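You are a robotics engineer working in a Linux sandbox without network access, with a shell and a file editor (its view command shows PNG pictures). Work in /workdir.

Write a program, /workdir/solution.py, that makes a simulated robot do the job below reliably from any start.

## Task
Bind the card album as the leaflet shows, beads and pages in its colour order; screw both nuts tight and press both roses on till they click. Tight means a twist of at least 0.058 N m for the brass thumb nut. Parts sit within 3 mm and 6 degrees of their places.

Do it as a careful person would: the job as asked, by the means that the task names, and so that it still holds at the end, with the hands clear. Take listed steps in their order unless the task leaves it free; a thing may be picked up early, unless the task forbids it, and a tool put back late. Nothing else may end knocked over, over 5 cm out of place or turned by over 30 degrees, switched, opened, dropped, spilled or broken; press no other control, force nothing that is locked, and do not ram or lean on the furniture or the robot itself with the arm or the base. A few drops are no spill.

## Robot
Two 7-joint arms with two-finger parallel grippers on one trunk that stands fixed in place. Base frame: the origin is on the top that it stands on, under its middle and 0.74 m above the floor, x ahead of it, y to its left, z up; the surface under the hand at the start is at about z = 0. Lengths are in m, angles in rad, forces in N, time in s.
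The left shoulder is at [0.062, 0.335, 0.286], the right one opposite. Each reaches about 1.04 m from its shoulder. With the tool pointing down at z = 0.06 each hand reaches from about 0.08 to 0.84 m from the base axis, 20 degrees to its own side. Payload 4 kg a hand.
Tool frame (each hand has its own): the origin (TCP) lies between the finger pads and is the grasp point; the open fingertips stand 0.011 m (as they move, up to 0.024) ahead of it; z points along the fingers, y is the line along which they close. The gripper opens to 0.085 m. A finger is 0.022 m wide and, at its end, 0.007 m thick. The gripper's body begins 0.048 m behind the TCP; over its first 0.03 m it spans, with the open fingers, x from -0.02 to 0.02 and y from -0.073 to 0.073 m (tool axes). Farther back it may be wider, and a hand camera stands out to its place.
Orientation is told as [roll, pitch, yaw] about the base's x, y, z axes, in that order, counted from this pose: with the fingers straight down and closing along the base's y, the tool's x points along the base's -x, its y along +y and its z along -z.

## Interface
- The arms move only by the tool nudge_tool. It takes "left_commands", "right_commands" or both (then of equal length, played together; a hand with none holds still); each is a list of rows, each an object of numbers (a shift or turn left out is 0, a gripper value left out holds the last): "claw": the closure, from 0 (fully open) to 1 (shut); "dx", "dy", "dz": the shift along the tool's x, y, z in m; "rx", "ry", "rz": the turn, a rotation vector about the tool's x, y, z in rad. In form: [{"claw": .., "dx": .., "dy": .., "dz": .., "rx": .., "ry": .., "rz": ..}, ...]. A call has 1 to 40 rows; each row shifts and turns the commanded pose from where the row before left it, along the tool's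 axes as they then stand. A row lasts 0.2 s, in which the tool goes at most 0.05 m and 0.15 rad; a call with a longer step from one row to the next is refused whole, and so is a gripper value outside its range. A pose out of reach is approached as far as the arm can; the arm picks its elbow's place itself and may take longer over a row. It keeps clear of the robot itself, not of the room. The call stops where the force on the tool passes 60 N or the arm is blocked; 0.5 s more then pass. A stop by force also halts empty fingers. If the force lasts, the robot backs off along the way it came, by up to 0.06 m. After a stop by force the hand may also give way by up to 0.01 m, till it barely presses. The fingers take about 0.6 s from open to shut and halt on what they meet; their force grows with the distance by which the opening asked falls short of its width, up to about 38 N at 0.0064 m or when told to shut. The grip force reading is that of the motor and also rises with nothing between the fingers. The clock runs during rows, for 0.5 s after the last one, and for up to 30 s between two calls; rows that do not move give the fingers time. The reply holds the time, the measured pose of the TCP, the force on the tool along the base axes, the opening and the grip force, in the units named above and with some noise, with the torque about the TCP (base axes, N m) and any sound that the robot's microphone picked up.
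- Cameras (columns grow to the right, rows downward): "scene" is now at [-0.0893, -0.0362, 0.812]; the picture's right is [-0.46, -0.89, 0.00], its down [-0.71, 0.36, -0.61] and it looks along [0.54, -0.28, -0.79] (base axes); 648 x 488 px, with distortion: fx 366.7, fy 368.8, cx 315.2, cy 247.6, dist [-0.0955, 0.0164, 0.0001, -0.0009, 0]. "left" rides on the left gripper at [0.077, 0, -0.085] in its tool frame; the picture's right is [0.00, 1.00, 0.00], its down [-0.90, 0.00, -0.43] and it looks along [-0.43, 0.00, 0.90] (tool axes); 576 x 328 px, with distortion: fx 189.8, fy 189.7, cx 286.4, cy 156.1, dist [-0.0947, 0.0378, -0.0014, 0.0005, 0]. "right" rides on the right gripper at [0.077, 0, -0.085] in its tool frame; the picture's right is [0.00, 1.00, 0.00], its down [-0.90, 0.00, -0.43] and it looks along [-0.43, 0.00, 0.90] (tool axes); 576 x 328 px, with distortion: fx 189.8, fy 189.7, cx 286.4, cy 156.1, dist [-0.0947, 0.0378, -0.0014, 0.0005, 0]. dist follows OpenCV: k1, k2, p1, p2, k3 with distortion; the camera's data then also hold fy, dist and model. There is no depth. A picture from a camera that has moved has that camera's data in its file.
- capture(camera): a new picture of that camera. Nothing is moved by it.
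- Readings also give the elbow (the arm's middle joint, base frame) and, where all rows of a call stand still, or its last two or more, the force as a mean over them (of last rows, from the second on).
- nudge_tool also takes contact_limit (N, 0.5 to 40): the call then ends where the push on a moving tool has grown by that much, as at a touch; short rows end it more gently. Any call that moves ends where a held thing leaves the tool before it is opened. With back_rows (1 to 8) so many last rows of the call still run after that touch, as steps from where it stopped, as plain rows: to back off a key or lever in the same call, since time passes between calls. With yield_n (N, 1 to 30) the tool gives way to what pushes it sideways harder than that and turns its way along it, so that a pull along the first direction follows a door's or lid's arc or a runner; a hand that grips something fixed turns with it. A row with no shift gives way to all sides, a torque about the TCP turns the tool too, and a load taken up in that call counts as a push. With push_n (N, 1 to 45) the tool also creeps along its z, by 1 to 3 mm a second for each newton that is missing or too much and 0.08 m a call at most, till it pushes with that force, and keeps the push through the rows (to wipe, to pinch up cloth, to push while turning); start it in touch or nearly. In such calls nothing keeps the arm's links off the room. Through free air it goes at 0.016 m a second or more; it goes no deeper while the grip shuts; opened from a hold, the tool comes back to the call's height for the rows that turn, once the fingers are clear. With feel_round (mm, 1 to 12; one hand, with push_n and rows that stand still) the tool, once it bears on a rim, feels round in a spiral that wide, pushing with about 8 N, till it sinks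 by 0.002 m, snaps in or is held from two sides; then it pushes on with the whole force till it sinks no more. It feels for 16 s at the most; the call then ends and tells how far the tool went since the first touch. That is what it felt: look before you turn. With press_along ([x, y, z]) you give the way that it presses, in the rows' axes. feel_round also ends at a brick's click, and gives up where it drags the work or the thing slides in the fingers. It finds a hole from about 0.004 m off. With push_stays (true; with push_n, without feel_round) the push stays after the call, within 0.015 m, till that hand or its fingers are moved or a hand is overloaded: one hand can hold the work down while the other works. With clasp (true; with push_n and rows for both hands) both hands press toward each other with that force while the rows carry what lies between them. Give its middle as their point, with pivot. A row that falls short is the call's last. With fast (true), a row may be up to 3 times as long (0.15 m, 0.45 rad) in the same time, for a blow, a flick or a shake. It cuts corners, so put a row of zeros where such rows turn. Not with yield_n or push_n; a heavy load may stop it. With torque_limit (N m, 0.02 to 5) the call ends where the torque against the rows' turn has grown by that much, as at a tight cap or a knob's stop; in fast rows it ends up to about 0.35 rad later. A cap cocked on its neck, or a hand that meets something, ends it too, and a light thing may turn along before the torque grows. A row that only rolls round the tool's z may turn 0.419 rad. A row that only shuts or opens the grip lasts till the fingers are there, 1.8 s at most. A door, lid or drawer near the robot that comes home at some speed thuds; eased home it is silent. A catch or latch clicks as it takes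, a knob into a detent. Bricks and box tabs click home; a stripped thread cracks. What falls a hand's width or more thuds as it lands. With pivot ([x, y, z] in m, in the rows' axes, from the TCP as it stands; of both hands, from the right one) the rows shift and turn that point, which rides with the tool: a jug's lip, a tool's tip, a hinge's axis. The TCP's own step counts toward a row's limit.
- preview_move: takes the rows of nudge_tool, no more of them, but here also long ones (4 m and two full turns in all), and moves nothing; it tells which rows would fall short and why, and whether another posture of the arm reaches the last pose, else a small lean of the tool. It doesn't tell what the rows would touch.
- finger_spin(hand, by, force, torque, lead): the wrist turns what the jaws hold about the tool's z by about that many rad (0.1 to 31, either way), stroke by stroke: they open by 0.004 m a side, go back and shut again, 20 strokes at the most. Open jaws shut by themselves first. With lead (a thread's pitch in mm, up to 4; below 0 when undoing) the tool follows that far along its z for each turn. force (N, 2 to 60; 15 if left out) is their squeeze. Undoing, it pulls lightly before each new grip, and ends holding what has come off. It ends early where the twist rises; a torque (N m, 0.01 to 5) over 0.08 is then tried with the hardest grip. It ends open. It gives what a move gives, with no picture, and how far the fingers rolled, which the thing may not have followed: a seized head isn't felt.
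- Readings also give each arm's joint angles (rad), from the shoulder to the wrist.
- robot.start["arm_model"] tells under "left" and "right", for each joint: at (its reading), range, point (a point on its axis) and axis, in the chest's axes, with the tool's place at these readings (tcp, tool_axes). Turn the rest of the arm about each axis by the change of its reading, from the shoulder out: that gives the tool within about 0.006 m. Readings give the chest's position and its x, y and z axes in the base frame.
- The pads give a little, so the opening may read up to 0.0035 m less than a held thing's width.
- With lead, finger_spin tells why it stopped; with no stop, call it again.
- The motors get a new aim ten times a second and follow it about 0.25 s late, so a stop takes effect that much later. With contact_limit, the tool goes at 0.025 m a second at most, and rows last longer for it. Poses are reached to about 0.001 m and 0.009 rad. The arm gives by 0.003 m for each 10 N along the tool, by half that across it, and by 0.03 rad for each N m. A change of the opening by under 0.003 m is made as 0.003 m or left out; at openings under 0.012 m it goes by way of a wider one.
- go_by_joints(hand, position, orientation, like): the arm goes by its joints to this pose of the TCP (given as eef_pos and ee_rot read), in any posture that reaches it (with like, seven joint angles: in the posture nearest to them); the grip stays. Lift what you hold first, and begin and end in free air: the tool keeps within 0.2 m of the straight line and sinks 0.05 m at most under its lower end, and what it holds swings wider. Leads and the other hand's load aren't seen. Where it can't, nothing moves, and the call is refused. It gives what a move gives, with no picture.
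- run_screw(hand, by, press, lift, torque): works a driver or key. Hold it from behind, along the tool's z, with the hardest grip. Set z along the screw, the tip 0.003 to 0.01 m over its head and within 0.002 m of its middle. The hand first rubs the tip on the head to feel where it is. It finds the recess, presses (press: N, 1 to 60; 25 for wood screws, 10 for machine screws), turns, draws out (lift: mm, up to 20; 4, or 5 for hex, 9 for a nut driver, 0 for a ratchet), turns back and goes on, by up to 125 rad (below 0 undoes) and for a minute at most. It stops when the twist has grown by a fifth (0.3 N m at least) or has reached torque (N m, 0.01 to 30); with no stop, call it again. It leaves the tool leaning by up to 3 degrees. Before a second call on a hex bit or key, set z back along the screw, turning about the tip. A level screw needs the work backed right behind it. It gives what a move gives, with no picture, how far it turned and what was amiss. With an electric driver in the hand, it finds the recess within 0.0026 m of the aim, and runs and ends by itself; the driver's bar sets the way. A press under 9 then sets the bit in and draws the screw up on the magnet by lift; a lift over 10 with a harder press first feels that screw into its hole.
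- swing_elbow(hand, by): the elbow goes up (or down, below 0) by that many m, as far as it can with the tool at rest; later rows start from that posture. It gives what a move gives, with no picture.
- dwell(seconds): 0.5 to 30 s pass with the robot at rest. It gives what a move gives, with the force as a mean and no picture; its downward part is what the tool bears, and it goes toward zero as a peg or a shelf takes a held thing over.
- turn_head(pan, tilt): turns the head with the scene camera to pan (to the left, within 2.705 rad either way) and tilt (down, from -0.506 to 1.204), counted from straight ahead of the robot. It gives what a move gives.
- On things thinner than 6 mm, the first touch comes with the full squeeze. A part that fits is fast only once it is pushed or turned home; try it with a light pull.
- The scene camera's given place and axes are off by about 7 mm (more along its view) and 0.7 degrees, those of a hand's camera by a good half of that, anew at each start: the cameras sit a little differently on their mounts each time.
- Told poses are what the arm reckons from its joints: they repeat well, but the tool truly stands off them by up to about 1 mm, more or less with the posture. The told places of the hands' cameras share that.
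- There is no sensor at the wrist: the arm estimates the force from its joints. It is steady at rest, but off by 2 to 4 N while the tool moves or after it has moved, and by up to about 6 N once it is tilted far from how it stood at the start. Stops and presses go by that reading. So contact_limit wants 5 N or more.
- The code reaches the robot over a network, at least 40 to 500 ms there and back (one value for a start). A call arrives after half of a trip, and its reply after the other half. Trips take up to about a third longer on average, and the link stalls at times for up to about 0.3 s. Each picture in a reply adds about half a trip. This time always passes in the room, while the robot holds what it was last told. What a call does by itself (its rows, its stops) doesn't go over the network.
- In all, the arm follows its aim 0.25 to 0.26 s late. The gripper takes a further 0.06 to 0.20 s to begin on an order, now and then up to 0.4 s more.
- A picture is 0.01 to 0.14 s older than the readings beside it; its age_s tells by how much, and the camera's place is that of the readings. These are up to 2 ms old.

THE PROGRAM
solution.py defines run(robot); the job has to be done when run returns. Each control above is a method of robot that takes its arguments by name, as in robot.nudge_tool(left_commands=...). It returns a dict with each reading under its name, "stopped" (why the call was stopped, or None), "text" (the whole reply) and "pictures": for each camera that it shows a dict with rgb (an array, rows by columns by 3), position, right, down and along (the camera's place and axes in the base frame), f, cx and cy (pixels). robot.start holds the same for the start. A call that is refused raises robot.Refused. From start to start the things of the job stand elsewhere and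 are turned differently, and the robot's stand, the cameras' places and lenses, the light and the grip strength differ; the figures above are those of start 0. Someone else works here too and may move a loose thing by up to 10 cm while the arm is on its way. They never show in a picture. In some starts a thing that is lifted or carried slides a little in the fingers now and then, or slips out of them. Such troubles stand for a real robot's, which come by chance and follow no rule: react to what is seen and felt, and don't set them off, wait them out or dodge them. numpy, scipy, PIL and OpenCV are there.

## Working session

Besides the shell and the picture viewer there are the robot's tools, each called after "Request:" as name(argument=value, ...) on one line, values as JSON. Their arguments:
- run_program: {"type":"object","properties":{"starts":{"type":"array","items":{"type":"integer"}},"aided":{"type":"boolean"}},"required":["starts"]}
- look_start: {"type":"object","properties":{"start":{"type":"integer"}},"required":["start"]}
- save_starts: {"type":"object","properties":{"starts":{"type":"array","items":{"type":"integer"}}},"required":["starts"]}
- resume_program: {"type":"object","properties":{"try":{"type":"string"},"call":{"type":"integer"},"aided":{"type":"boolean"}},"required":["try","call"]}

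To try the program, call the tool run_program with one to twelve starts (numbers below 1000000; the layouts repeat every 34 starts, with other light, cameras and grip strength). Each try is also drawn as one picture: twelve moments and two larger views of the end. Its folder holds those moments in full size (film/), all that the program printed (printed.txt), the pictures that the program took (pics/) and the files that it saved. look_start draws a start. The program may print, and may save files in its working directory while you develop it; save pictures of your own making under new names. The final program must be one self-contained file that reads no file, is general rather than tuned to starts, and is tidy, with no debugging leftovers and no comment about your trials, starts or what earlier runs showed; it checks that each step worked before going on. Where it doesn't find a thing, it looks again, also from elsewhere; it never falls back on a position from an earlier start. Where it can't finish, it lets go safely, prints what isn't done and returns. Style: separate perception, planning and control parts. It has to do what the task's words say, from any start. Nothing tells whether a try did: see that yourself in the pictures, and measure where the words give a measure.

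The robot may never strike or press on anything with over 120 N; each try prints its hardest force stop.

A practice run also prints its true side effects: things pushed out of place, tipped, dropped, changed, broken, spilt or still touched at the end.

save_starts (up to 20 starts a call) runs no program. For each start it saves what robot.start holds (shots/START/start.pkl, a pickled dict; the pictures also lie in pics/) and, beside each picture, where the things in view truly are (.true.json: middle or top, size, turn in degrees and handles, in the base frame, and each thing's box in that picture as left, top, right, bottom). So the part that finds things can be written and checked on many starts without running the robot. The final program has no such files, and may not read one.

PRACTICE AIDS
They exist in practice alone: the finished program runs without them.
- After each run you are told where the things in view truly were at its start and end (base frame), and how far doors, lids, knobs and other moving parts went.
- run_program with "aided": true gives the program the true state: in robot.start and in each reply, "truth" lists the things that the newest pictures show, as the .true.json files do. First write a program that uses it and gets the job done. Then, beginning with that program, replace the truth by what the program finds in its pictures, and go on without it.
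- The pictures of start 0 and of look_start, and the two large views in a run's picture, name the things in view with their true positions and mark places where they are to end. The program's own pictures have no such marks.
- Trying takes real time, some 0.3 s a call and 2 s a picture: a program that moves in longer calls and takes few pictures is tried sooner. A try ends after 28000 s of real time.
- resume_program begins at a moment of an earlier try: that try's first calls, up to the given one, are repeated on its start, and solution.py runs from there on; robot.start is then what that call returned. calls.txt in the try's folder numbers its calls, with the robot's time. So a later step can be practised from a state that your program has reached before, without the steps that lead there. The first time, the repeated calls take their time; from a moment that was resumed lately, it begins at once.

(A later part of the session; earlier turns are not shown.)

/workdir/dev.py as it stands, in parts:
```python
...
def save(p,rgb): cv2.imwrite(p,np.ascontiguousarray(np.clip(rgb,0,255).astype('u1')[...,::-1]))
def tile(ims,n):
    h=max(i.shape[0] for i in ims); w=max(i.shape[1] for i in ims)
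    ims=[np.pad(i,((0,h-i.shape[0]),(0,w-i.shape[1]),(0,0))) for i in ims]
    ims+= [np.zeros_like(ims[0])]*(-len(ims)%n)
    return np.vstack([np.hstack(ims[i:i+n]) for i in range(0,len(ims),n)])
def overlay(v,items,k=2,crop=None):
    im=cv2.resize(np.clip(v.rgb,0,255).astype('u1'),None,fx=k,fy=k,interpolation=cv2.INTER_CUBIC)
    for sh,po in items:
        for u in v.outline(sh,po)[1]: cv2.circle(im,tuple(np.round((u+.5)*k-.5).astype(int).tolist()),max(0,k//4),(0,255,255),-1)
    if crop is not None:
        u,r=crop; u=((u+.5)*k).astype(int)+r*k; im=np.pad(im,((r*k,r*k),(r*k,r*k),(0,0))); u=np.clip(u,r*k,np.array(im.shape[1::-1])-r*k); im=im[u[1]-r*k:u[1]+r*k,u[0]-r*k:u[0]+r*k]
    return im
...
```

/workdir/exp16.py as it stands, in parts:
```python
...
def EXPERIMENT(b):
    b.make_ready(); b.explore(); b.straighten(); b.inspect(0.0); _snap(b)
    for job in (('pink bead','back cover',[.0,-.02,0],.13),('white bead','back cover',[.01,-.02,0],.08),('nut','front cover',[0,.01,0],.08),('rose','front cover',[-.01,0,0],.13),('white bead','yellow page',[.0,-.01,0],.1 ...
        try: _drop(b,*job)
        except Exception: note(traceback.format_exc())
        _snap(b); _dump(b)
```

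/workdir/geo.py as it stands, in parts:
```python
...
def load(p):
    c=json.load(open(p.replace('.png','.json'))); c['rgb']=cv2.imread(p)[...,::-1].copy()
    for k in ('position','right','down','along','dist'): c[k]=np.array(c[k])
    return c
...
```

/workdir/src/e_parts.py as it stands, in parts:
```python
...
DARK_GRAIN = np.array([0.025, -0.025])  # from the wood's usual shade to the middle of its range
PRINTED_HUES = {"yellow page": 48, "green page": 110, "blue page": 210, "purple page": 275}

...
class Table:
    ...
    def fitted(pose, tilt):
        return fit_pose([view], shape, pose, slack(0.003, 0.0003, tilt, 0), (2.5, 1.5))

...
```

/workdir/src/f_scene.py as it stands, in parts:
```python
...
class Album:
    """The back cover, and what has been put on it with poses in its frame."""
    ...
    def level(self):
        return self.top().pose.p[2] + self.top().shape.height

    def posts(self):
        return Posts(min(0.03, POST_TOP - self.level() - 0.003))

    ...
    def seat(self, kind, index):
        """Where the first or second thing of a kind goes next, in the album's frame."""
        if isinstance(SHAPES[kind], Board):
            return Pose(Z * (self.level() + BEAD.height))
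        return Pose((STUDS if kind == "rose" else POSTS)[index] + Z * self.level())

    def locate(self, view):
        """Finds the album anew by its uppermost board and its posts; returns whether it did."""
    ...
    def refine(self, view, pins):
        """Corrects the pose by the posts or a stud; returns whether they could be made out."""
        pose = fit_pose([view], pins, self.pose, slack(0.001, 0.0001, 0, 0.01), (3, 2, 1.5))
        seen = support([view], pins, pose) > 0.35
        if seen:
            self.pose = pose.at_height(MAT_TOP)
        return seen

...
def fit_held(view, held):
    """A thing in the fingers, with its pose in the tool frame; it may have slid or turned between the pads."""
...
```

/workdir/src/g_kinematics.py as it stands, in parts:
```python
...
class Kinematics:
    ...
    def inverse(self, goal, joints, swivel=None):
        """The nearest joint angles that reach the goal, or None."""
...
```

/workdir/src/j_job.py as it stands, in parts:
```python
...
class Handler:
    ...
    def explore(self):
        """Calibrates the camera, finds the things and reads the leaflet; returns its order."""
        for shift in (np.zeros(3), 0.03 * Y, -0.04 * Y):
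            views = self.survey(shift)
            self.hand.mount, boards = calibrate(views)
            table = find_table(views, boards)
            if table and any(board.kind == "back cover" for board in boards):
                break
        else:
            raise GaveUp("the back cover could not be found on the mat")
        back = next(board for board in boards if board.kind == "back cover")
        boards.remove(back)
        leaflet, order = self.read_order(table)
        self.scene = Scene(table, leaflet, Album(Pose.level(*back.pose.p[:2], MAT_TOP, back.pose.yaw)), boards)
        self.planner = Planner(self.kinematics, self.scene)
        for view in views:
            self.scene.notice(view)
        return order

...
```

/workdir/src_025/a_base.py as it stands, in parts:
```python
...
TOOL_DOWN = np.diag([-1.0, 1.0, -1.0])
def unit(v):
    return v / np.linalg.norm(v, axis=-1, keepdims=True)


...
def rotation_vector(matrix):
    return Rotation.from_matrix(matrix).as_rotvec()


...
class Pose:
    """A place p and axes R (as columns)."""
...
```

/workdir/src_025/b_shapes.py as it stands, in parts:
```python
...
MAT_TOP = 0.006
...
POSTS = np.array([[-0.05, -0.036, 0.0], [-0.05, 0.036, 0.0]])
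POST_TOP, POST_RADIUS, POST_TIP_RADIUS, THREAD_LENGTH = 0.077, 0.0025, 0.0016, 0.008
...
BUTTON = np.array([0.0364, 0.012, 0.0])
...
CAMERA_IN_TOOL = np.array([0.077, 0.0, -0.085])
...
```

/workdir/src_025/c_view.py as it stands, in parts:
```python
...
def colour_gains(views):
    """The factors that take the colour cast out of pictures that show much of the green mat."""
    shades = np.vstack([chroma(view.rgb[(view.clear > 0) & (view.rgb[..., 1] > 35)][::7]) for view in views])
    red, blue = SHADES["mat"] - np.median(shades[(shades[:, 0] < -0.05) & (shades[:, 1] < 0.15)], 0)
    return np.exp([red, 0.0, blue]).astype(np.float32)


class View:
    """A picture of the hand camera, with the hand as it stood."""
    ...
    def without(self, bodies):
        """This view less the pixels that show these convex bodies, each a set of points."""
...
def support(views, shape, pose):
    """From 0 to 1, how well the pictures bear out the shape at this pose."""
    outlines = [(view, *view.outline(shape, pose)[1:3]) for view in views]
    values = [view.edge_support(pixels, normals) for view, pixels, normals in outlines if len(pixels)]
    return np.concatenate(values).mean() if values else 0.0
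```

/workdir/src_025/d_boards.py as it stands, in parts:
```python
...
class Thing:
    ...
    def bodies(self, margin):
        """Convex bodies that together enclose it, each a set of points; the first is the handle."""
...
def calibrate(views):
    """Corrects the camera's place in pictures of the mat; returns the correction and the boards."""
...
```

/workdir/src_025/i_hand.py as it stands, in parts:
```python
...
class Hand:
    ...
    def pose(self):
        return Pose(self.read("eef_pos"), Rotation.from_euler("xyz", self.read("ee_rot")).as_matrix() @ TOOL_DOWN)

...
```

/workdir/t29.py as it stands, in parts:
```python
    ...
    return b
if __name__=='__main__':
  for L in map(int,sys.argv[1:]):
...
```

View /workdir/o.png

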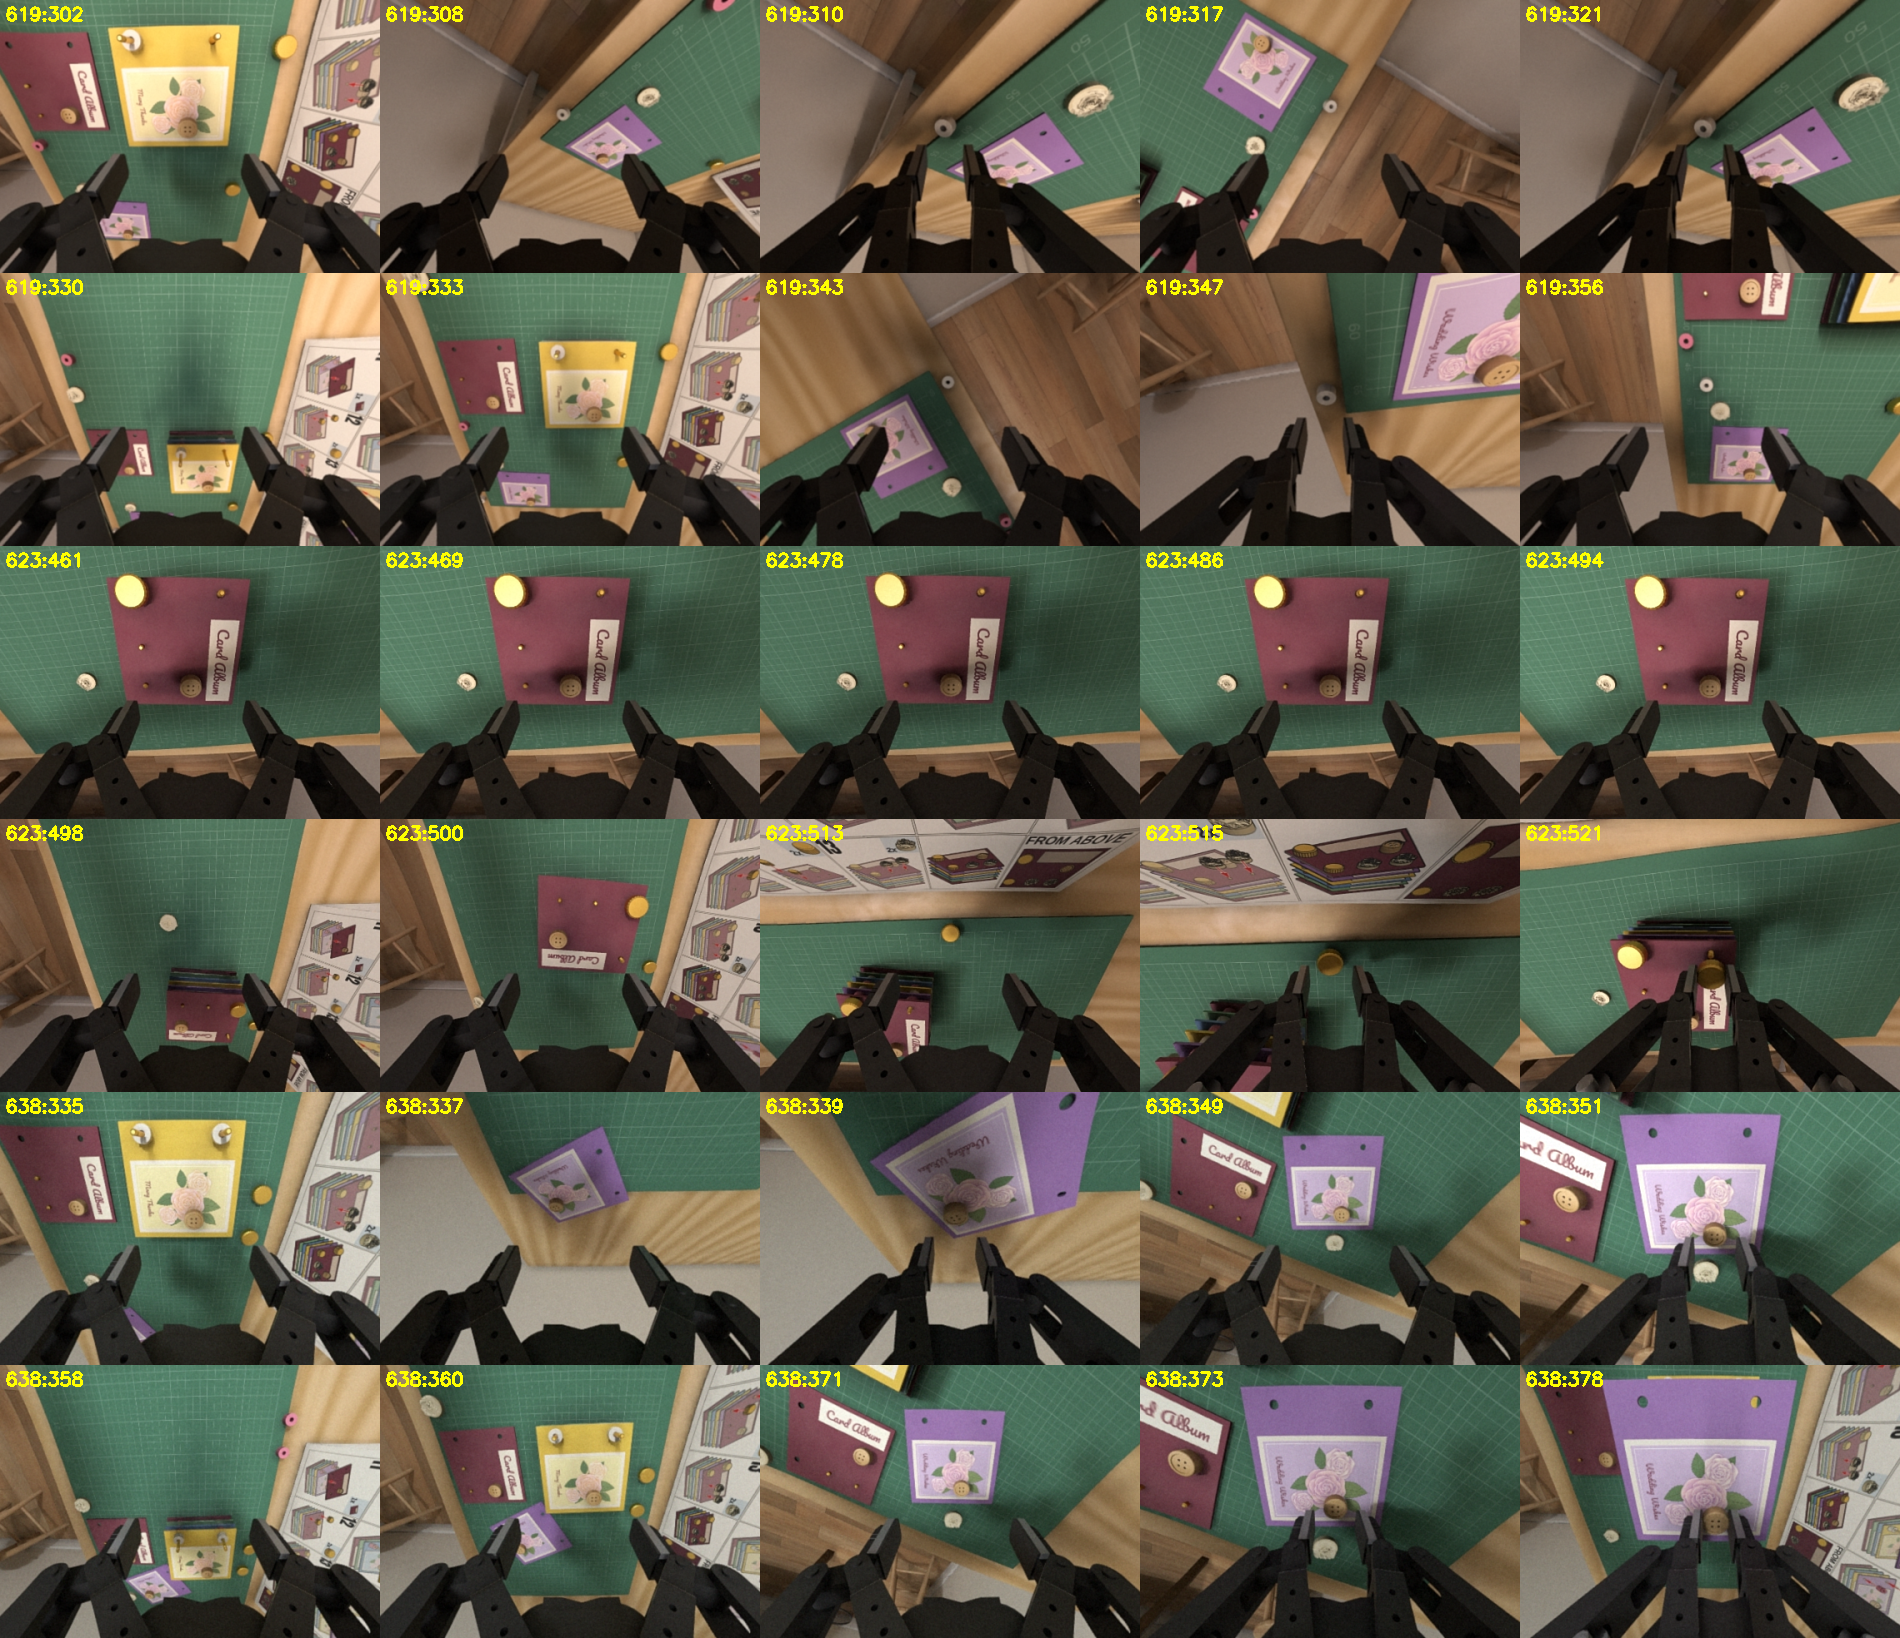

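```bash
cd /workdir; python - <<'E'
import glob,json,numpy as np,os,cv2
rows=[]
for d in sorted(glob.glob('/workdir/runs/028_*')):
    fs=sorted(glob.glob(d+'/pics/*_right.png'))
    im=cv2.imread(fs[8]); im=cv2.resize(im[10:230,110:470],None,fx=1.35,fy=1.35,interpolation=cv2.INTER_CUBIC); cv2.putText(im,d[-3:],(5,20),0,.6,(0,0,255),2); rows.append(im)
cv2.imwrite('o.png',np.vstack([np.hstack(rows[i:i+4]) for i in (0,4,8)]))
# album inspections: pictures with open fingers taken from over the album's button
out=[]
for d in sorted(glob.glob('/workdir/runs/028_*')):
    fs=sorted(glob.glob(d+'/pics/*_right.png')); J=[json.load(open(f[:-3]+'json')) for f in fs]
    P=np.array([j['position'] for j in J]); A=np.array([j['along'] for j in J])
    sel=[9]
    for i in range(10,len(fs)):
        if np.linalg.norm(P[i]-P[sel[-1]])<.012 and abs(P[i,2]-P[9,2])<.0012 and A[i]@A[sel[-1]]>.99: sel.append(i)
    sel=sel[:16]
    t=[cv2.resize(cv2.imread(fs[i])[0:200,190:390],(118,118),interpolation=cv2.INTER_AREA) for i in sel]
    t+=[np.zeros_like(t[0])]*(16-len(t)); cv2.putText(t[0],d[-3:],(5,110),0,.6,(0,255,255),2); out.append(np.hstack(t))
cv2.imwrite('o1.png',np.vstack(out))
E
```

```text
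(no output)
```

View /workdir/o.png

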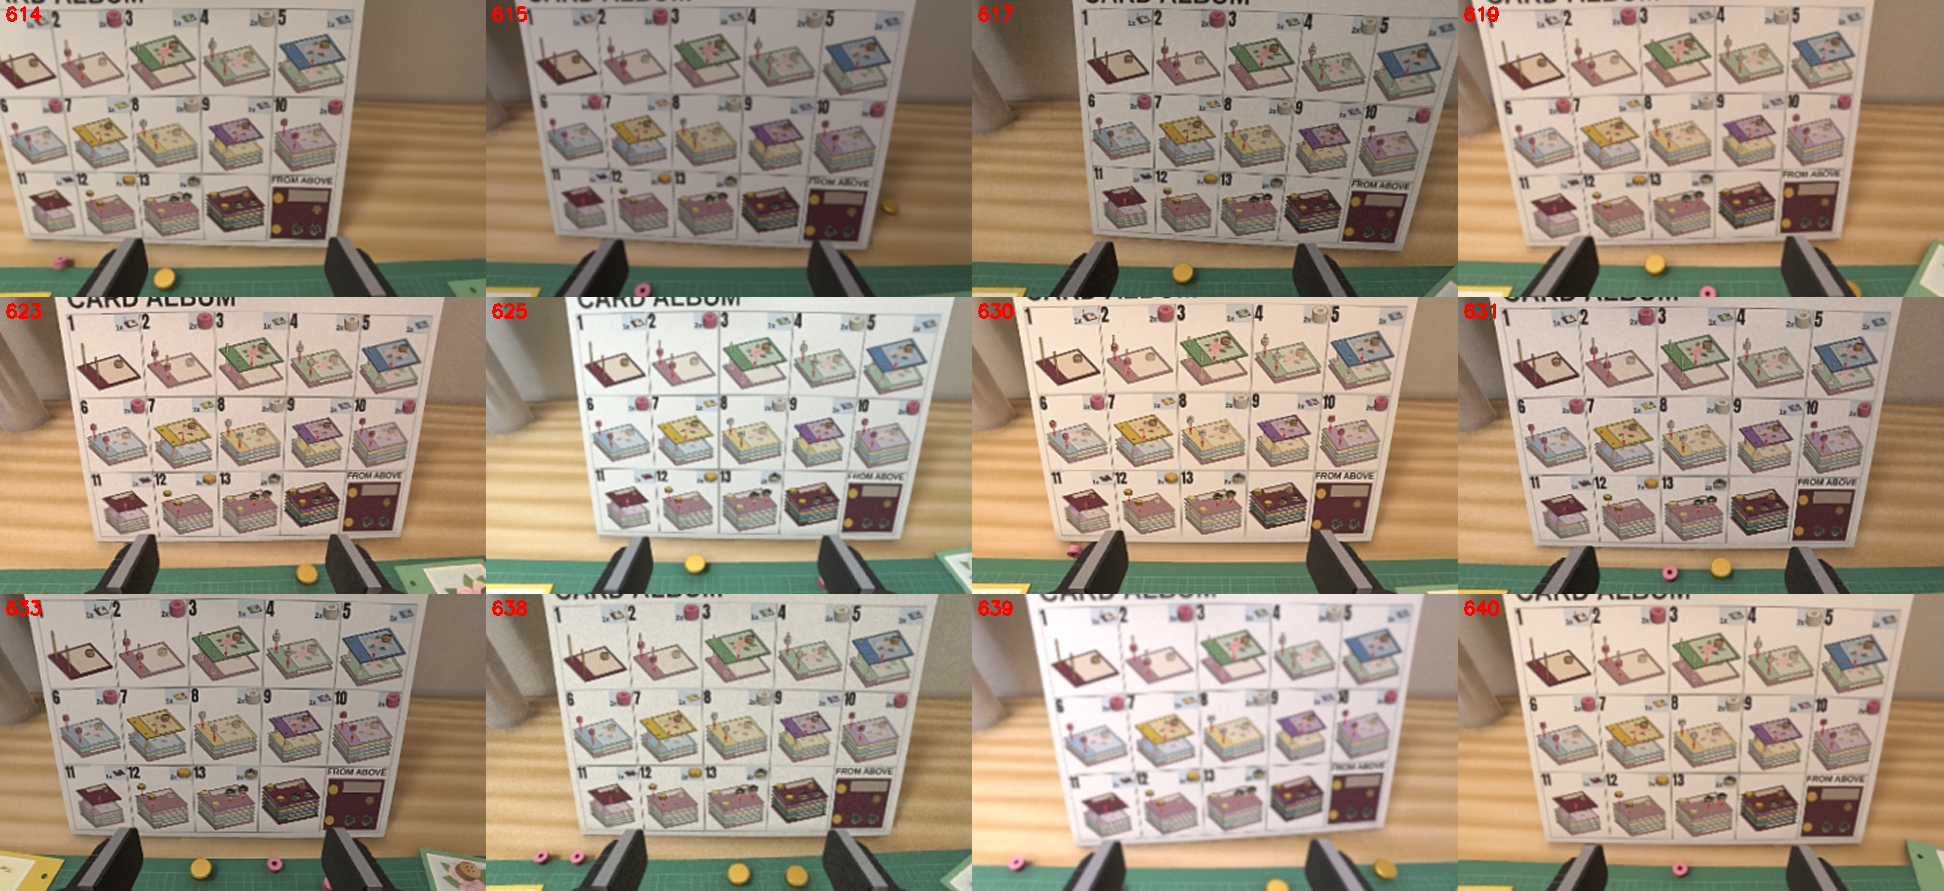

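View /workdir/o1.png

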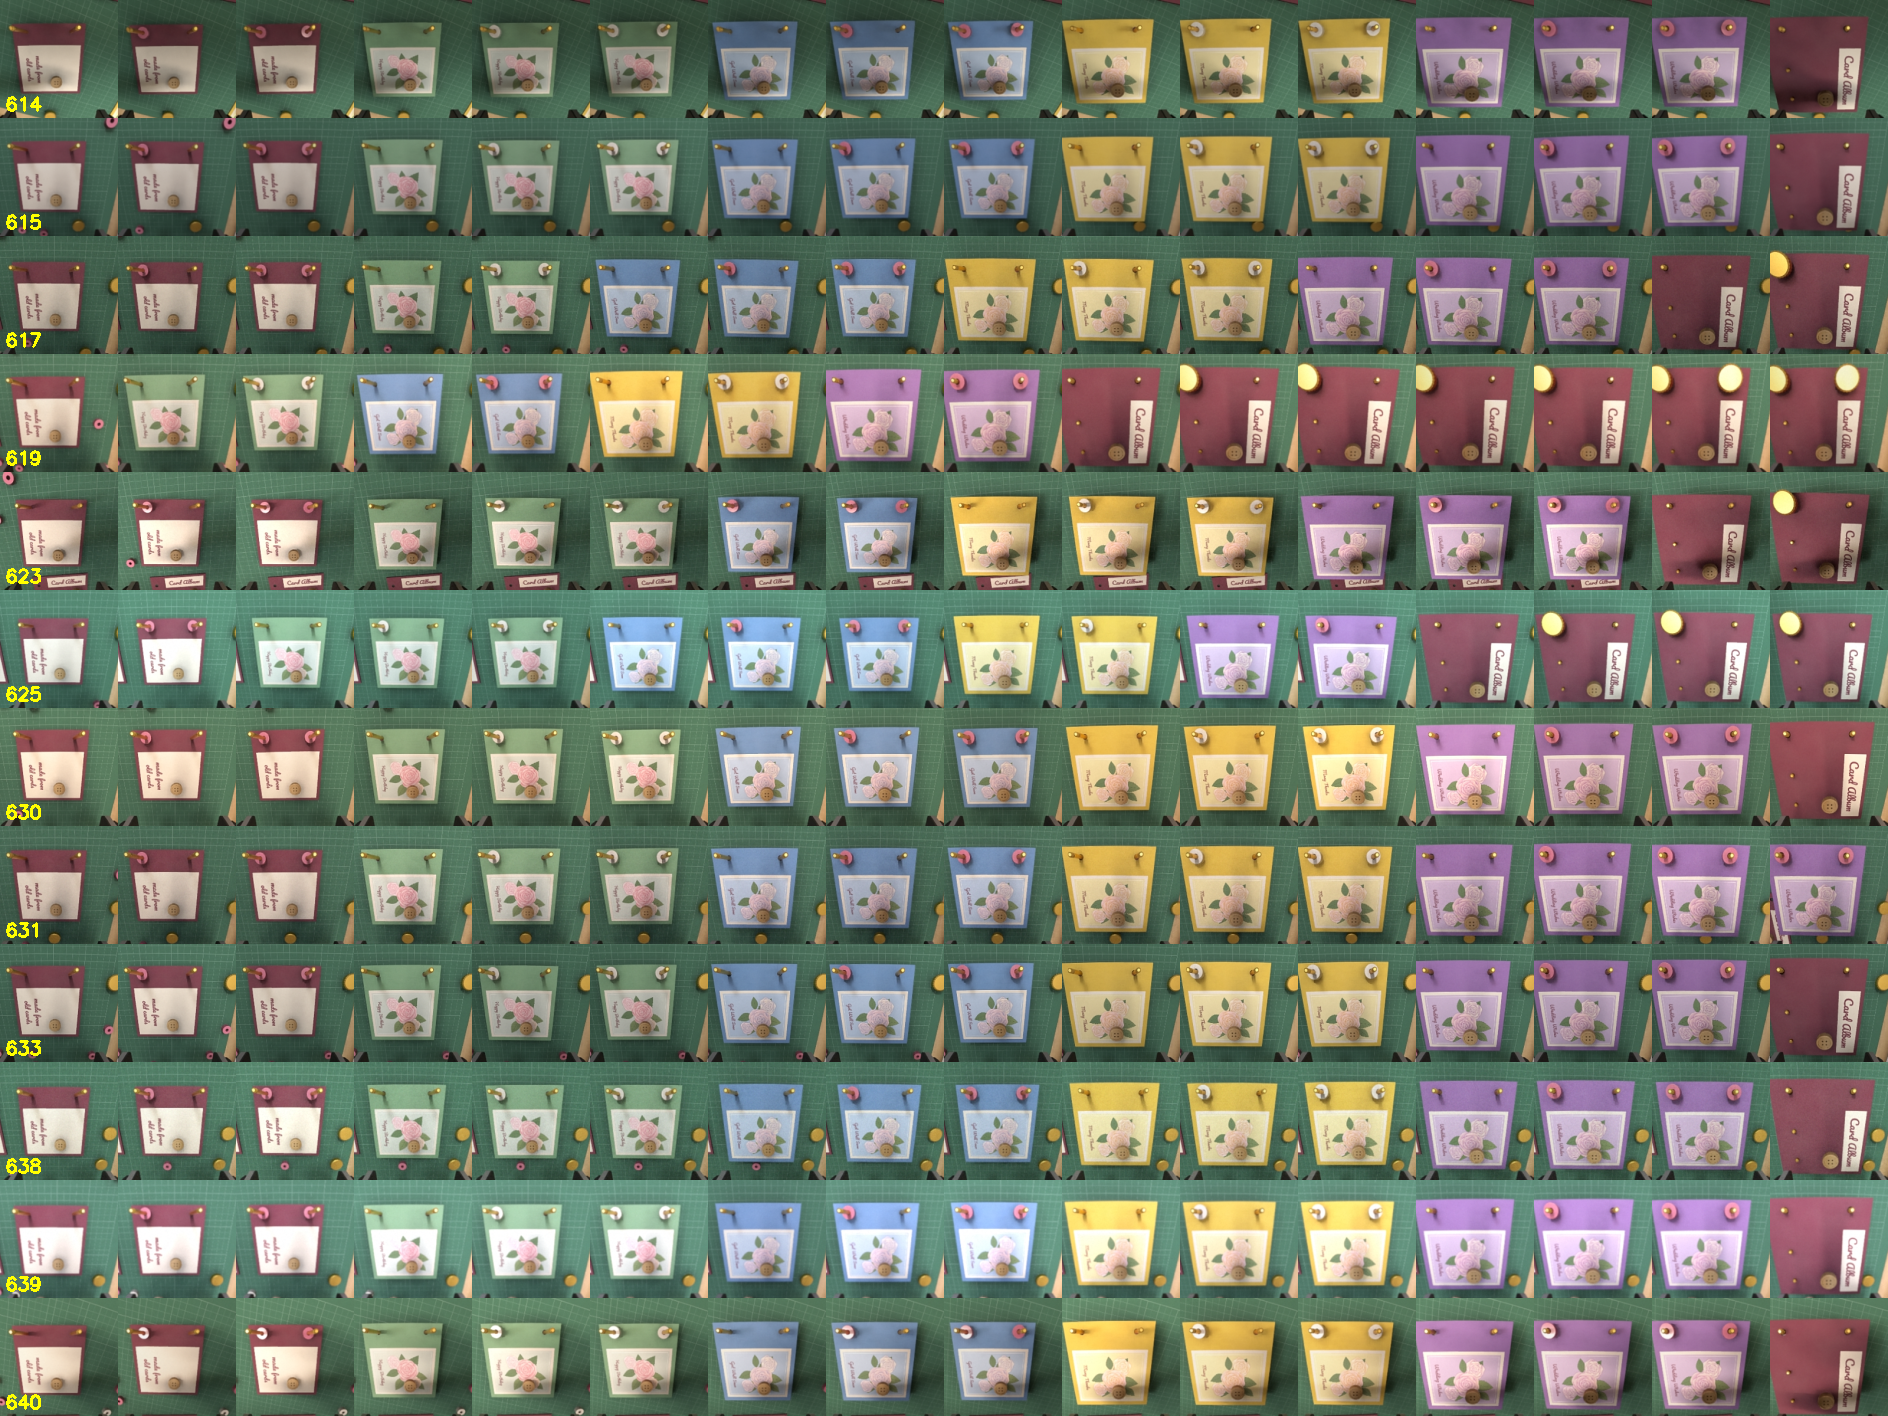

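```bash
cd /workdir; python - <<'E'
import glob,json,numpy as np,os,cv2
def load(s):
    fs=sorted(glob.glob(f'/workdir/runs/028_start{s}/pics/*_right.png')); J=[json.load(open(f[:-3]+'json')) for f in fs]
    return fs,np.array([j['position'] for j in J]),np.array([j['right'] for j in J])
fs,P,R=load(640)
print([(os.path.basename(f)[:3],round(float(np.degrees(np.arctan2(r[1],r[0])))-90)) for f,p,r in zip(fs[9:],P[9:],R[9:]) if abs(p[2]-P[9,2])<.0012 and np.linalg.norm(p-P[9])<.03])
fs,P,R=load(631)
idx=[i for i in range(9,len(fs)) if abs(P[i,2]-P[9,2])<.0012 and np.linalg.norm(P[i]-P[9])<.012]
print(idx[:18]); ims=[]
for k in range(idx[14],idx[16]+1):
    im=cv2.resize(cv2.imread(fs[k])[:,60:516],(380,273),interpolation=cv2.INTER_AREA); cv2.putText(im,os.path.basename(fs[k])[:3],(5,20),0,.6,(0,255,255),2); ims.append(im)
ims+=[np.zeros_like(ims[0])]*(-len(ims)%5)
cv2.imwrite('o.png',np.vstack([np.hstack(ims[i:i+5]) for i in range(0,len(ims),5)]))
E
```

```text
[('027', -76), ('050', -76), ('073', -76), ('113', -76), ('133', -77), ('154', -77), ('192', -77), ('211', -77), ('231', -77), ('255', -78), ('275', -78), ('295', -78), ('331', -78), ('356', -78), ('386', -79), ('407', -79), ('434', -79), ('446', -80), ('454', -80), ('463', -81), ('471', -81), ('479', -80), ('513', -86), ('525', -86), ('533', -88), ('541', -89), ('550', -89), ('557', -89), ('575', -90), ('590', -91)]
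[9, 13, 19, 28, 32, 37, 46, 50, 54, 61, 65, 71, 80, 84, 90, 99, 108, 115]
```

View /workdir/o.png

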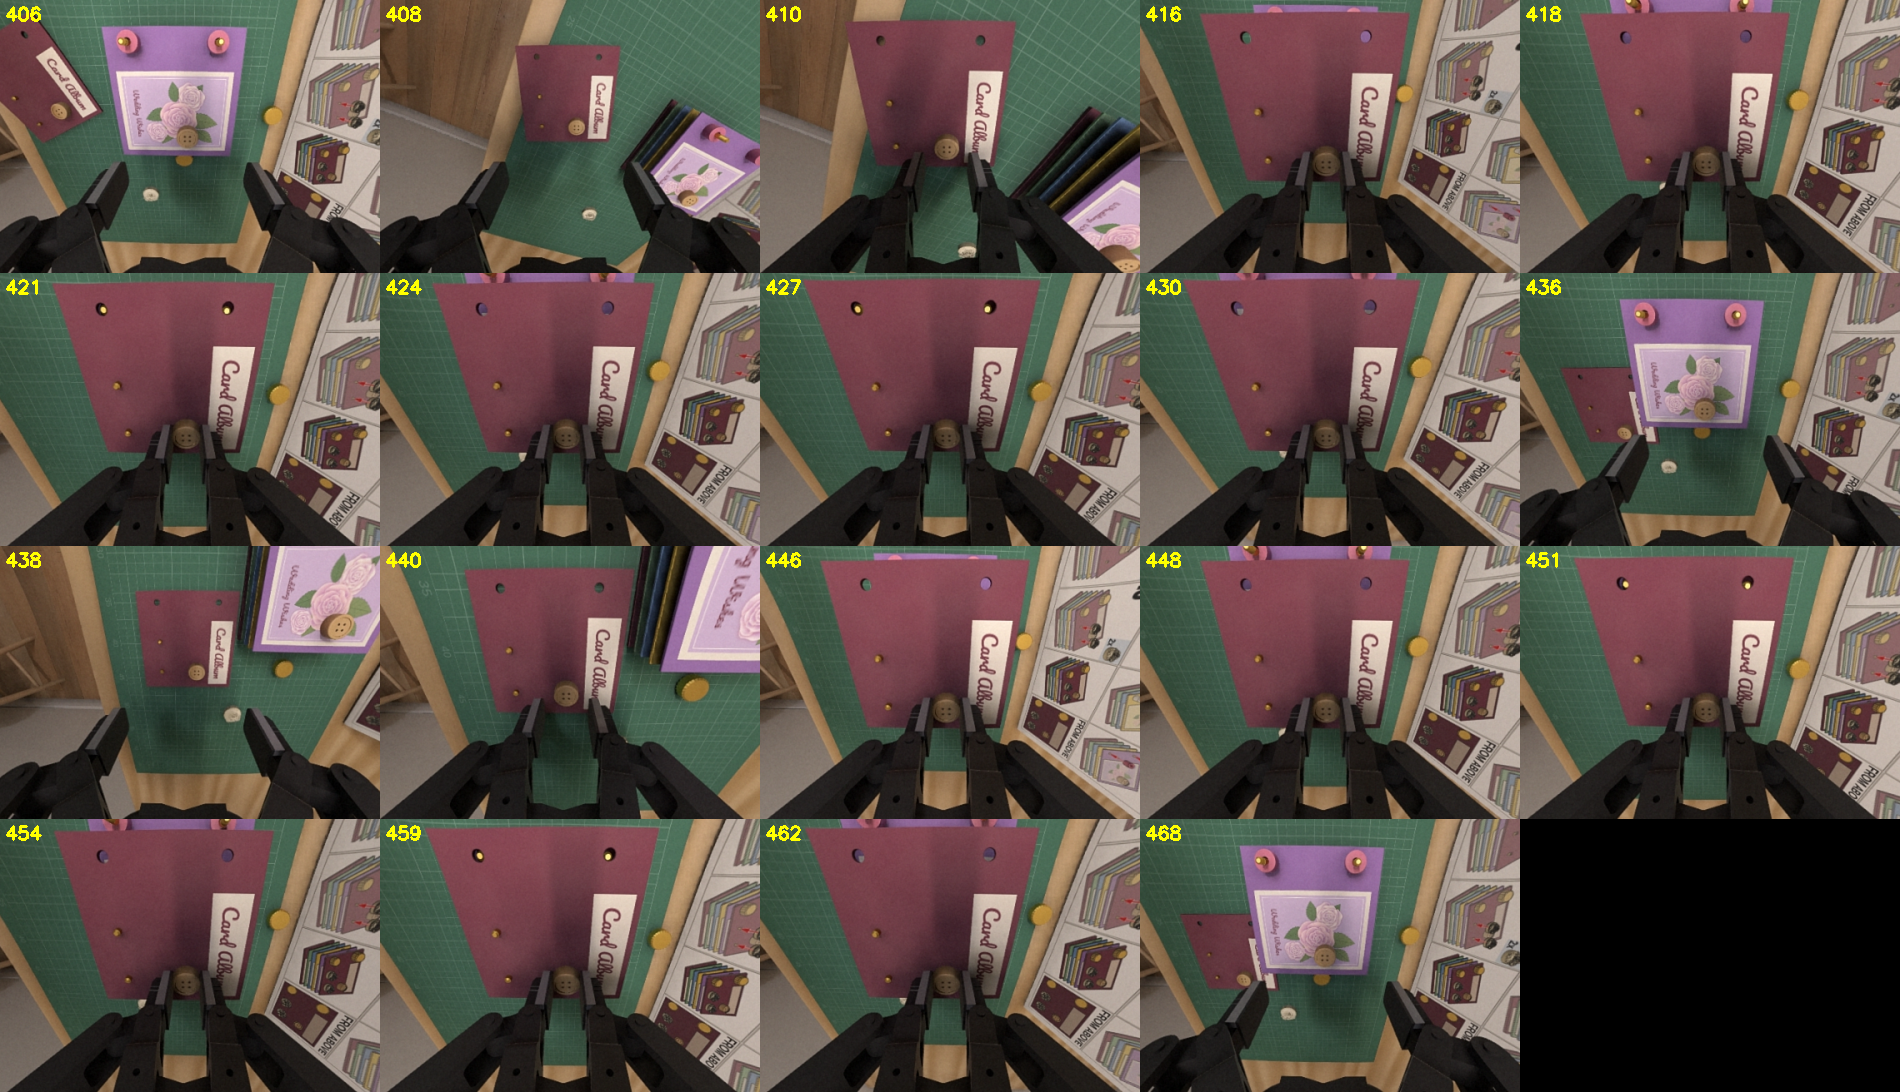

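```bash
cd /workdir; cat dev.py | head -70; sed -n 385,480p runs/028_start631/calls.txt | tr '\n' ';'
```

```text
import glob,pickle,time,json,sys,os
for _f in sorted(glob.glob('/workdir/src/[a-z]_*.py')): exec(compile(open(_f).read(),_f,'exec'))
def note(*w): pass
np.set_printoptions(precision=4,suppress=True,linewidth=190)
def oldview(l,m=np.zeros(6)):
    p,r=l; return View(p,Pose(np.array(r['right_eef_pos']),Rotation.from_euler('xyz',r['right_ee_rot']).as_matrix()@TOOL_DOWN),r['right_gripper_width'],m,np.ones(3,'f'))
def oldlog(run):
    L=pickle.load(open(f'/workdir/runs/{run}/log.pkl','rb')); return L
def save(p,rgb): cv2.imwrite(p,np.ascontiguousarray(np.clip(rgb,0,255).astype('u1')[...,::-1]))
def tile(ims,n):
    h=max(i.shape[0] for i in ims); w=max(i.shape[1] for i in ims)
    ims=[np.pad(i,((0,h-i.shape[0]),(0,w-i.shape[1]),(0,0))) for i in ims]
    ims+= [np.zeros_like(ims[0])]*(-len(ims)%n)
    return np.vstack([np.hstack(ims[i:i+n]) for i in range(0,len(ims),n)])
def overlay(v,items,k=2,crop=None):
    im=cv2.resize(np.clip(v.rgb,0,255).astype('u1'),None,fx=k,fy=k,interpolation=cv2.INTER_CUBIC)
    for sh,po in items:
        for u in v.outline(sh,po)[1]: cv2.circle(im,tuple(np.round((u+.5)*k-.5).astype(int).tolist()),max(0,k//4),(0,255,255),-1)
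    if crop is not None:
        u,r=crop; u=((u+.5)*k).astype(int)+r*k; im=np.pad(im,((r*k,r*k),(r*k,r*k),(0,0))); u=np.clip(u,r*k,np.array(im.shape[1::-1])-r*k); im=im[u[1]-r*k:u[1]+r*k,u[0]-r*k:u[0]+r*k]
    return im
_s=open('/workdir/footer.py').read(); exec(_s[_s.index('def _enc'):_s.index('_STATES = {}')].replace('_enc','enc').replace('_dec','dec'))
class Run:
    def __init__(s,name):
        s.dir=sorted(glob.glob(f'/workdir/runs/{name}'))[-1]; s.d=pickle.load(open(s.dir+'/dev.pkl','rb')); s.mount=s.d['mount']; s.gains=s.d.get('gains',np.ones(3,'f')); s.log=s.d['log']; s.n=len(s.d['views'])
    def view(s,i,mount=None):
        w=s.d['views'][i]; R=w['told'][1]
        return View(dict(rgb=cv2.imdecode(w['png'],1),f=w['focal'][0],fy=w['focal'][1],cx=w['middle'][0],cy=w['middle'][1],dist=w['dist'],position=w['told'][0],right=R[:,0],down=R[:,1],along=R[:,2]),Pose(*w['tool']),w['opening'],s.mount if mount is None else mount,s.gains)
    def state(s,c=None):
        k=sorted(s.d['states']); k=k[0] if c is None else [x for x in k if x<=c][-1]
        return {a:dec(b) for a,b in s.d['states'][k].items()}

def dataset():
    D=pickle.load(open('/workdir/data.pkl','rb'))
    for n,d in D.items():
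        r=Run(n); r.mount=d['mount']; r.gains=colour_gains([r.view(i) for i in range(7)]); yield n,d,r

class FakeRobot:
    def __init__(s,reading): s.start=reading
def binder(name,c=None):
    r=Run(name); st=r.state(max(r.d['states']) if c is None else c); reading=[l[3] for l in r.log if l[0]<=st['call'] and 'right_eef_pos' in l[3]][-1]
    b=object.__new__(Binder); b.hand=Hand(FakeRobot(reading),'right'); b.hand.mount=st['mount']; b.hand.gains=st['gains']; b.hand.command=st['command']; b.kinematics=st['kin']; b.scene=st['scene']; b.planner=Planner(b.kinematics,b.scene); b.held=st['held']; b.steps=st['steps']; b.run=r; b.random=np.random.default_rng()
    return b
385 736.9 s nudge_tool;386 738.7 s nudge_tool;387 740.6 s nudge_tool;388 741.1 s capture;389 743.7 s nudge_tool;390 744.1 s capture;391 747.0 s nudge_tool;392 747.5 s capture;393 749.9 s nudge_tool;394 751.8 s nudge_tool;395 753.5 s nudge_tool;396 755.7 s nudge_tool;397 756.1 s capture;398 757.9 s nudge_tool;399 758.4 s capture;400 760.0 s nudge_tool;401 761.5 s nudge_tool;402 762.0 s capture;403 763.9 s nudge_tool;404 765.7 s nudge_tool;405 766.2 s capture;406 767.8 s nudge_tool;407 769.3 s nudge_tool;408 770.8 s nudge_tool;409 772.3 s nudge_tool;410 772.8 s capture;411 774.9 s nudge_tool;412 776.6 s nudge_tool;413 777.1 s capture;414 780.1 s nudge_tool;415 781.8 s nudge_tool;416 783.3 s nudge_tool;417 785.2 s nudge_tool;418 787.9 s nudge_tool;419 788.4 s capture;420 790.9 s nudge_tool;421 791.4 s capture;422 793.8 s nudge_tool;423 794.3 s capture;424 796.7 s nudge_tool;425 798.3 s nudge_tool;426 800.1 s nudge_tool;427 802.2 s nudge_tool;428 802.7 s capture;429 804.6 s nudge_tool;430 805.0 s capture;431 806.8 s nudge_tool;432 808.3 s nudge_tool;433 808.9 s capture;434 814.7 s nudge_tool;435 815.2 s capture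;436 817.3 s nudge_tool;437 818.7 s nudge_tool;438 820.5 s nudge_tool;439 821.1 s capture;440 823.3 s nudge_tool;441 823.7 s capture;442 826.4 s nudge_tool;443 826.8 s capture;444 829.2 s nudge_tool;445 830.8 s nudge_tool;446 832.6 s nudge_tool;447 834.8 s nudge_tool;448 835.3 s capture;449 837.0 s nudge_tool;450 838.7 s nudge_tool;451 861.0 s finger_spin;452 862.4 s nudge_tool;453 863.7 s nudge_tool;454 886.6 s finger_spin;455 888.0 s nudge_tool;456 889.3 s nudge_tool;457 920.6 s finger_spin;458 922.0 s nudge_tool;459 923.4 s nudge_tool;460 924.7 s nudge_tool;461 926.0 s nudge_tool;462 933.7 s nudge_tool;463 934.1 s capture;464 936.6 s nudge_tool;465 938.3 s nudge_tool;466 960.8 s finger_spin;467 962.2 s nudge_tool;468 963.6 s nudge_tool;469 985.5 s finger_spin;470 986.8 s nudge_tool;471 988.2 s nudge_tool;472 989.7 s nudge_tool;473 997.7 s nudge_tool;474 998.1 s capture;475 1000.5 s nudge_tool;476 1002.2 s nudge_tool;477 1011.8 s finger_spin;478 1013.2 s nudge_tool;479 1014.5 s nudge_tool;480 1015.9 s nudge_tool;
```

```bash
cd /workdir; cat > t36.py <<'E'
from dev import *
class Pics:
    def __init__(s,name):
        s.fs=sorted(glob.glob(f'/workdir/runs/{name}/pics/*_right.png')); s.no={int(os.path.basename(f)[:3]):f for f in s.fs}; s.ns=sorted(s.no)
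        s.mount=np.zeros(6); s.gains=np.ones(3,'f')
        R=np.column_stack([[0,1,0],unit(np.array([-np.cos(.445),0,-np.sin(.445)])),unit(np.array([-np.sin(.445),0,np.cos(.445)]))])
        s.cam=Pose(CAMERA_IN_TOOL,R)
        vs=[s.view(n) for n in s.ns[1:8]]; s.gains=colour_gains(vs); vs=[s.view(n) for n in s.ns[1:8]]
        s.mount,s.boards=calibrate(vs)
    def view(s,n,opening=.085):
        f=s.no[n]; j=json.load(open(f[:-3]+'json')); j['rgb']=cv2.imread(f)[...,::-1]
        told=Pose(np.array(j['position']),np.column_stack([j[k] for k in('right','down','along')]))
        return View(j,told@s.cam.inverse(),opening,s.mount,s.gains)
if __name__=='__main__':
    p=Pics('028_start631'); print('mount',p.mount*1e3)
    b=next(b for b in p.boards if b.kind=='back cover'); A=Album(Pose.level(*b.pose.p[:2],MAT_TOP,b.pose.yaw))
    for k in ['pink bead','green page','white bead','blue page','pink bead','yellow page','white bead','purple page','pink bead']:
        for i in range(1 if 'page' in k else 2): A.fitted.append(Thing(k,A.seat(k,i)))
    print(A.locate(p.view(406)),A.pose.p*1e3,np.degrees(A.pose.yaw),A.pose(POSTS)*1e3)
    H=None; ims=[]
    for n in [n for n in p.ns if 410<n<490]:
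        v=p.view(n,.02)
        if n in (436,468):
            print(n,A.locate(p.view(n)),A.pose(POSTS)[:,:2].ravel()*1e3); H=None; continue
        if n in (438,440,470,472): continue
        if H is None:
            R=TOOL_DOWN; H=Thing('front cover',Pose(np.array([0,0,.0245])-R@BUTTON+R@Z*-.0035,R))
        H=fit_held(v,H); H=fit_held(v,H); w=v.tool@H.pose
        v2=v.without(Thing(H.kind,w).bodies(.0005)); s=support([v2],A.posts(),A.pose); a=copy.copy(A); ok=a.refine(v2,A.posts())
        print(n,'tool',(v.tool.p*1e3).round(1),'held',(H.pose.p*1e3).round(1),(rotation_vector(H.pose.R@TOOL_DOWN)*1e3).round(0),round(H.score,2),'holes-posts',((w(POSTS)-A.pose(POSTS+POST_TOP*Z))*1e3).round(1).ravel(),'posts',round(s,2),ok,((a.pose(POSTS)-A.pose(POSTS))*1e3)[:,:2].round(1).ravel())
        im=overlay(v,[(H.shape,w),(A.posts(),A.pose)],3)[:260,480:1260].copy(); cv2.putText(im,str(n),(5,20),0,.7,(255,255,0),2); ims.append(im)
    save('o.png',tile(ims[:14],2))
E
python t36.py
```

```text
mount [ 2.4685 -1.4571  5.3908  0.6644  0.2726 -4.5111]
True [ 560.9658 -148.8668    6.    ] -0.4410258567766932 [[ 510.6902 -184.4809    6.    ]
 [ 511.2444 -112.483     6.    ]]
416 tool [ 619.  -136.   162.2] held [ 37.1 -11.6  30. ] [ 7.  4. -5.] 0.87 holes-posts [21.9  0.  49.2 20.5  0.  48.7] posts 0.0 False [0. 0. 0. 0.]
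418 tool [ 619.3 -137.4  121.4] held [ 37.1 -11.6  30.1] [ 7.  1. -5.] 0.85 holes-posts [21.7 -0.4  7.9 20.9 -0.3  8.2] posts 0.65 True [-0.2  0.2  0.1  0.2]
421 tool [ 597.4 -136.4  106.8] held [ 37.5 -11.6  28. ] [ 1. 60. -4.] 0.88 holes-posts [-0.4  0.1 -1.6 -1.5  0.1 -0.9] posts 0.0 False [0. 0. 0. 0.]
424 tool [ 617.9 -135.9  121.4] held [ 37.6 -11.6  28.1] [ 2. 59. -4.] 0.84 holes-posts [21.9  0.3  8.  20.5  0.4  8.3] posts 0.44 True [-0.2 -0.1  0.  -0.1]
427 tool [ 596.3 -136.   107. ] held [ 38.  -11.6  25.9] [  0. 116.  -3.] 0.86 holes-posts [-0.7  1.1 -1.3 -1.3  1.1 -0.9] posts 0.0 False [0. 0. 0. 0.]
430 tool [ 617.1 -135.2  121. ] held [ 38.  -11.6  25.9] [ -1. 115.  -3.] 0.84 holes-posts [22.1  1.   8.  20.8  1.1  8.4] posts 0.16 False [0. 0. 0. 0.]
436 True [ 510.4487 -184.4656  510.9203 -112.4671]
446 tool [ 618.2 -135.7  162. ] held [ 36.5 -11.5  29.9] [ 5.  5. -5.] 0.87 holes-posts [21.7  0.1 49.9 20.2  0.1 49.6] posts 0.0 False [0. 0. 0. 0.]
448 tool [ 618.9 -135.8  120.7] held [ 36.5 -11.6  30. ] [ 2.  2. -5.] 0.83 holes-posts [22.3  0.9  7.  21.5  1.   7.3] posts 0.64 True [-0.   0.   0.1  0. ]
451 tool [ 596.6 -136.9  107.7] held [ 37.  -11.5  28.2] [ 3. 51. -3.] 0.87 holes-posts [-0.2 -0.6 -1.2 -1.6 -0.6 -0.7] posts 0.0 False [0. 0. 0. 0.]
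454 tool [ 618.1 -135.   120.9] held [ 36.9 -11.6  28.3] [ 3. 49. -4.] 0.82 holes-posts [22.6  0.2  9.4 20.7  0.2  8.9] posts 0.55 True [-0.   0.2 -0.2  0.2]
459 tool [ 595.9 -135.8  106.5] held [ 37.3 -11.6  26.2] [ -0. 105.  -4.] 0.88 holes-posts [-0.2  0.4 -1.3 -1.4  0.4 -1.1] posts 0.0 False [0. 0. 0. 0.]
462 tool [ 616.4 -135.1  120.9] held [ 37.3 -11.5  26.2] [  0. 106.  -4.] 0.83 holes-posts [22.1  0.8  8.1 20.7  0.8  7.9] posts 0.17 False [0. 0. 0. 0.]
468 True [ 510.3    -184.6164  510.6551 -112.6172]
471 tool [ 655.8 -273.   130. ] held [ 40.7 -11.7  32.8] [18.  3.  6.] 0.41 holes-posts [  54.7 -136.    14.8   54.6 -136.    13.8] posts 0.0 False [0. 0. 0. 0.]
473 tool [ 666.9 -259.8   57.2] held [ 36.8 -12.6  44.9] [ -31. -119.    4.] 0.6 holes-posts [  69.7 -123.4  -77.2   69.7 -123.4  -75.1] posts 0.0 False [0. 0. 0. 0.]
478 tool [ 618.2 -135.4  162.6] held [ 36.7 -11.4  31. ] [ 6.  1. -4.] 0.87 holes-posts [21.6  1.1 49.2 20.5  1.2 49. ] posts 0.0 False [0. 0. 0. 0.]
480 tool [ 618.4 -136.3  122.5] held [ 36.7 -11.6  30.9] [ 2. -3. -3.] 0.83 holes-posts [21.7  0.1  8.8 20.5  0.1  8.9] posts 0.68 True [-0.  0. -0.  0.]
483 tool [ 596.7 -135.9  106.7] held [ 36.7 -11.6  30.9] [-0. -2. -3.] 0.85 holes-posts [ 0.   0.5 -7.1 -1.   0.5 -6.8] posts 0.0 False [0. 0. 0. 0.]
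485 tool [ 596.2 -136.1  102.8] held [ 36.7 -11.6  31. ] [ 1. -4. -3.] 0.83 holes-posts [ -0.5   0.3 -11.   -1.6   0.3 -10.9] posts 0.0 False [0. 0. 0. 0.]
489 tool [ 596.2 -135.1  129.9] held [ 38.1 -12.4  50.9] [  15. -193.    4.] 0.55 holes-posts [ -0.7  -0.1 -13.1  -1.8  -0.1 -13.9] posts 0.0 False [0. 0. 0. 0.]
```

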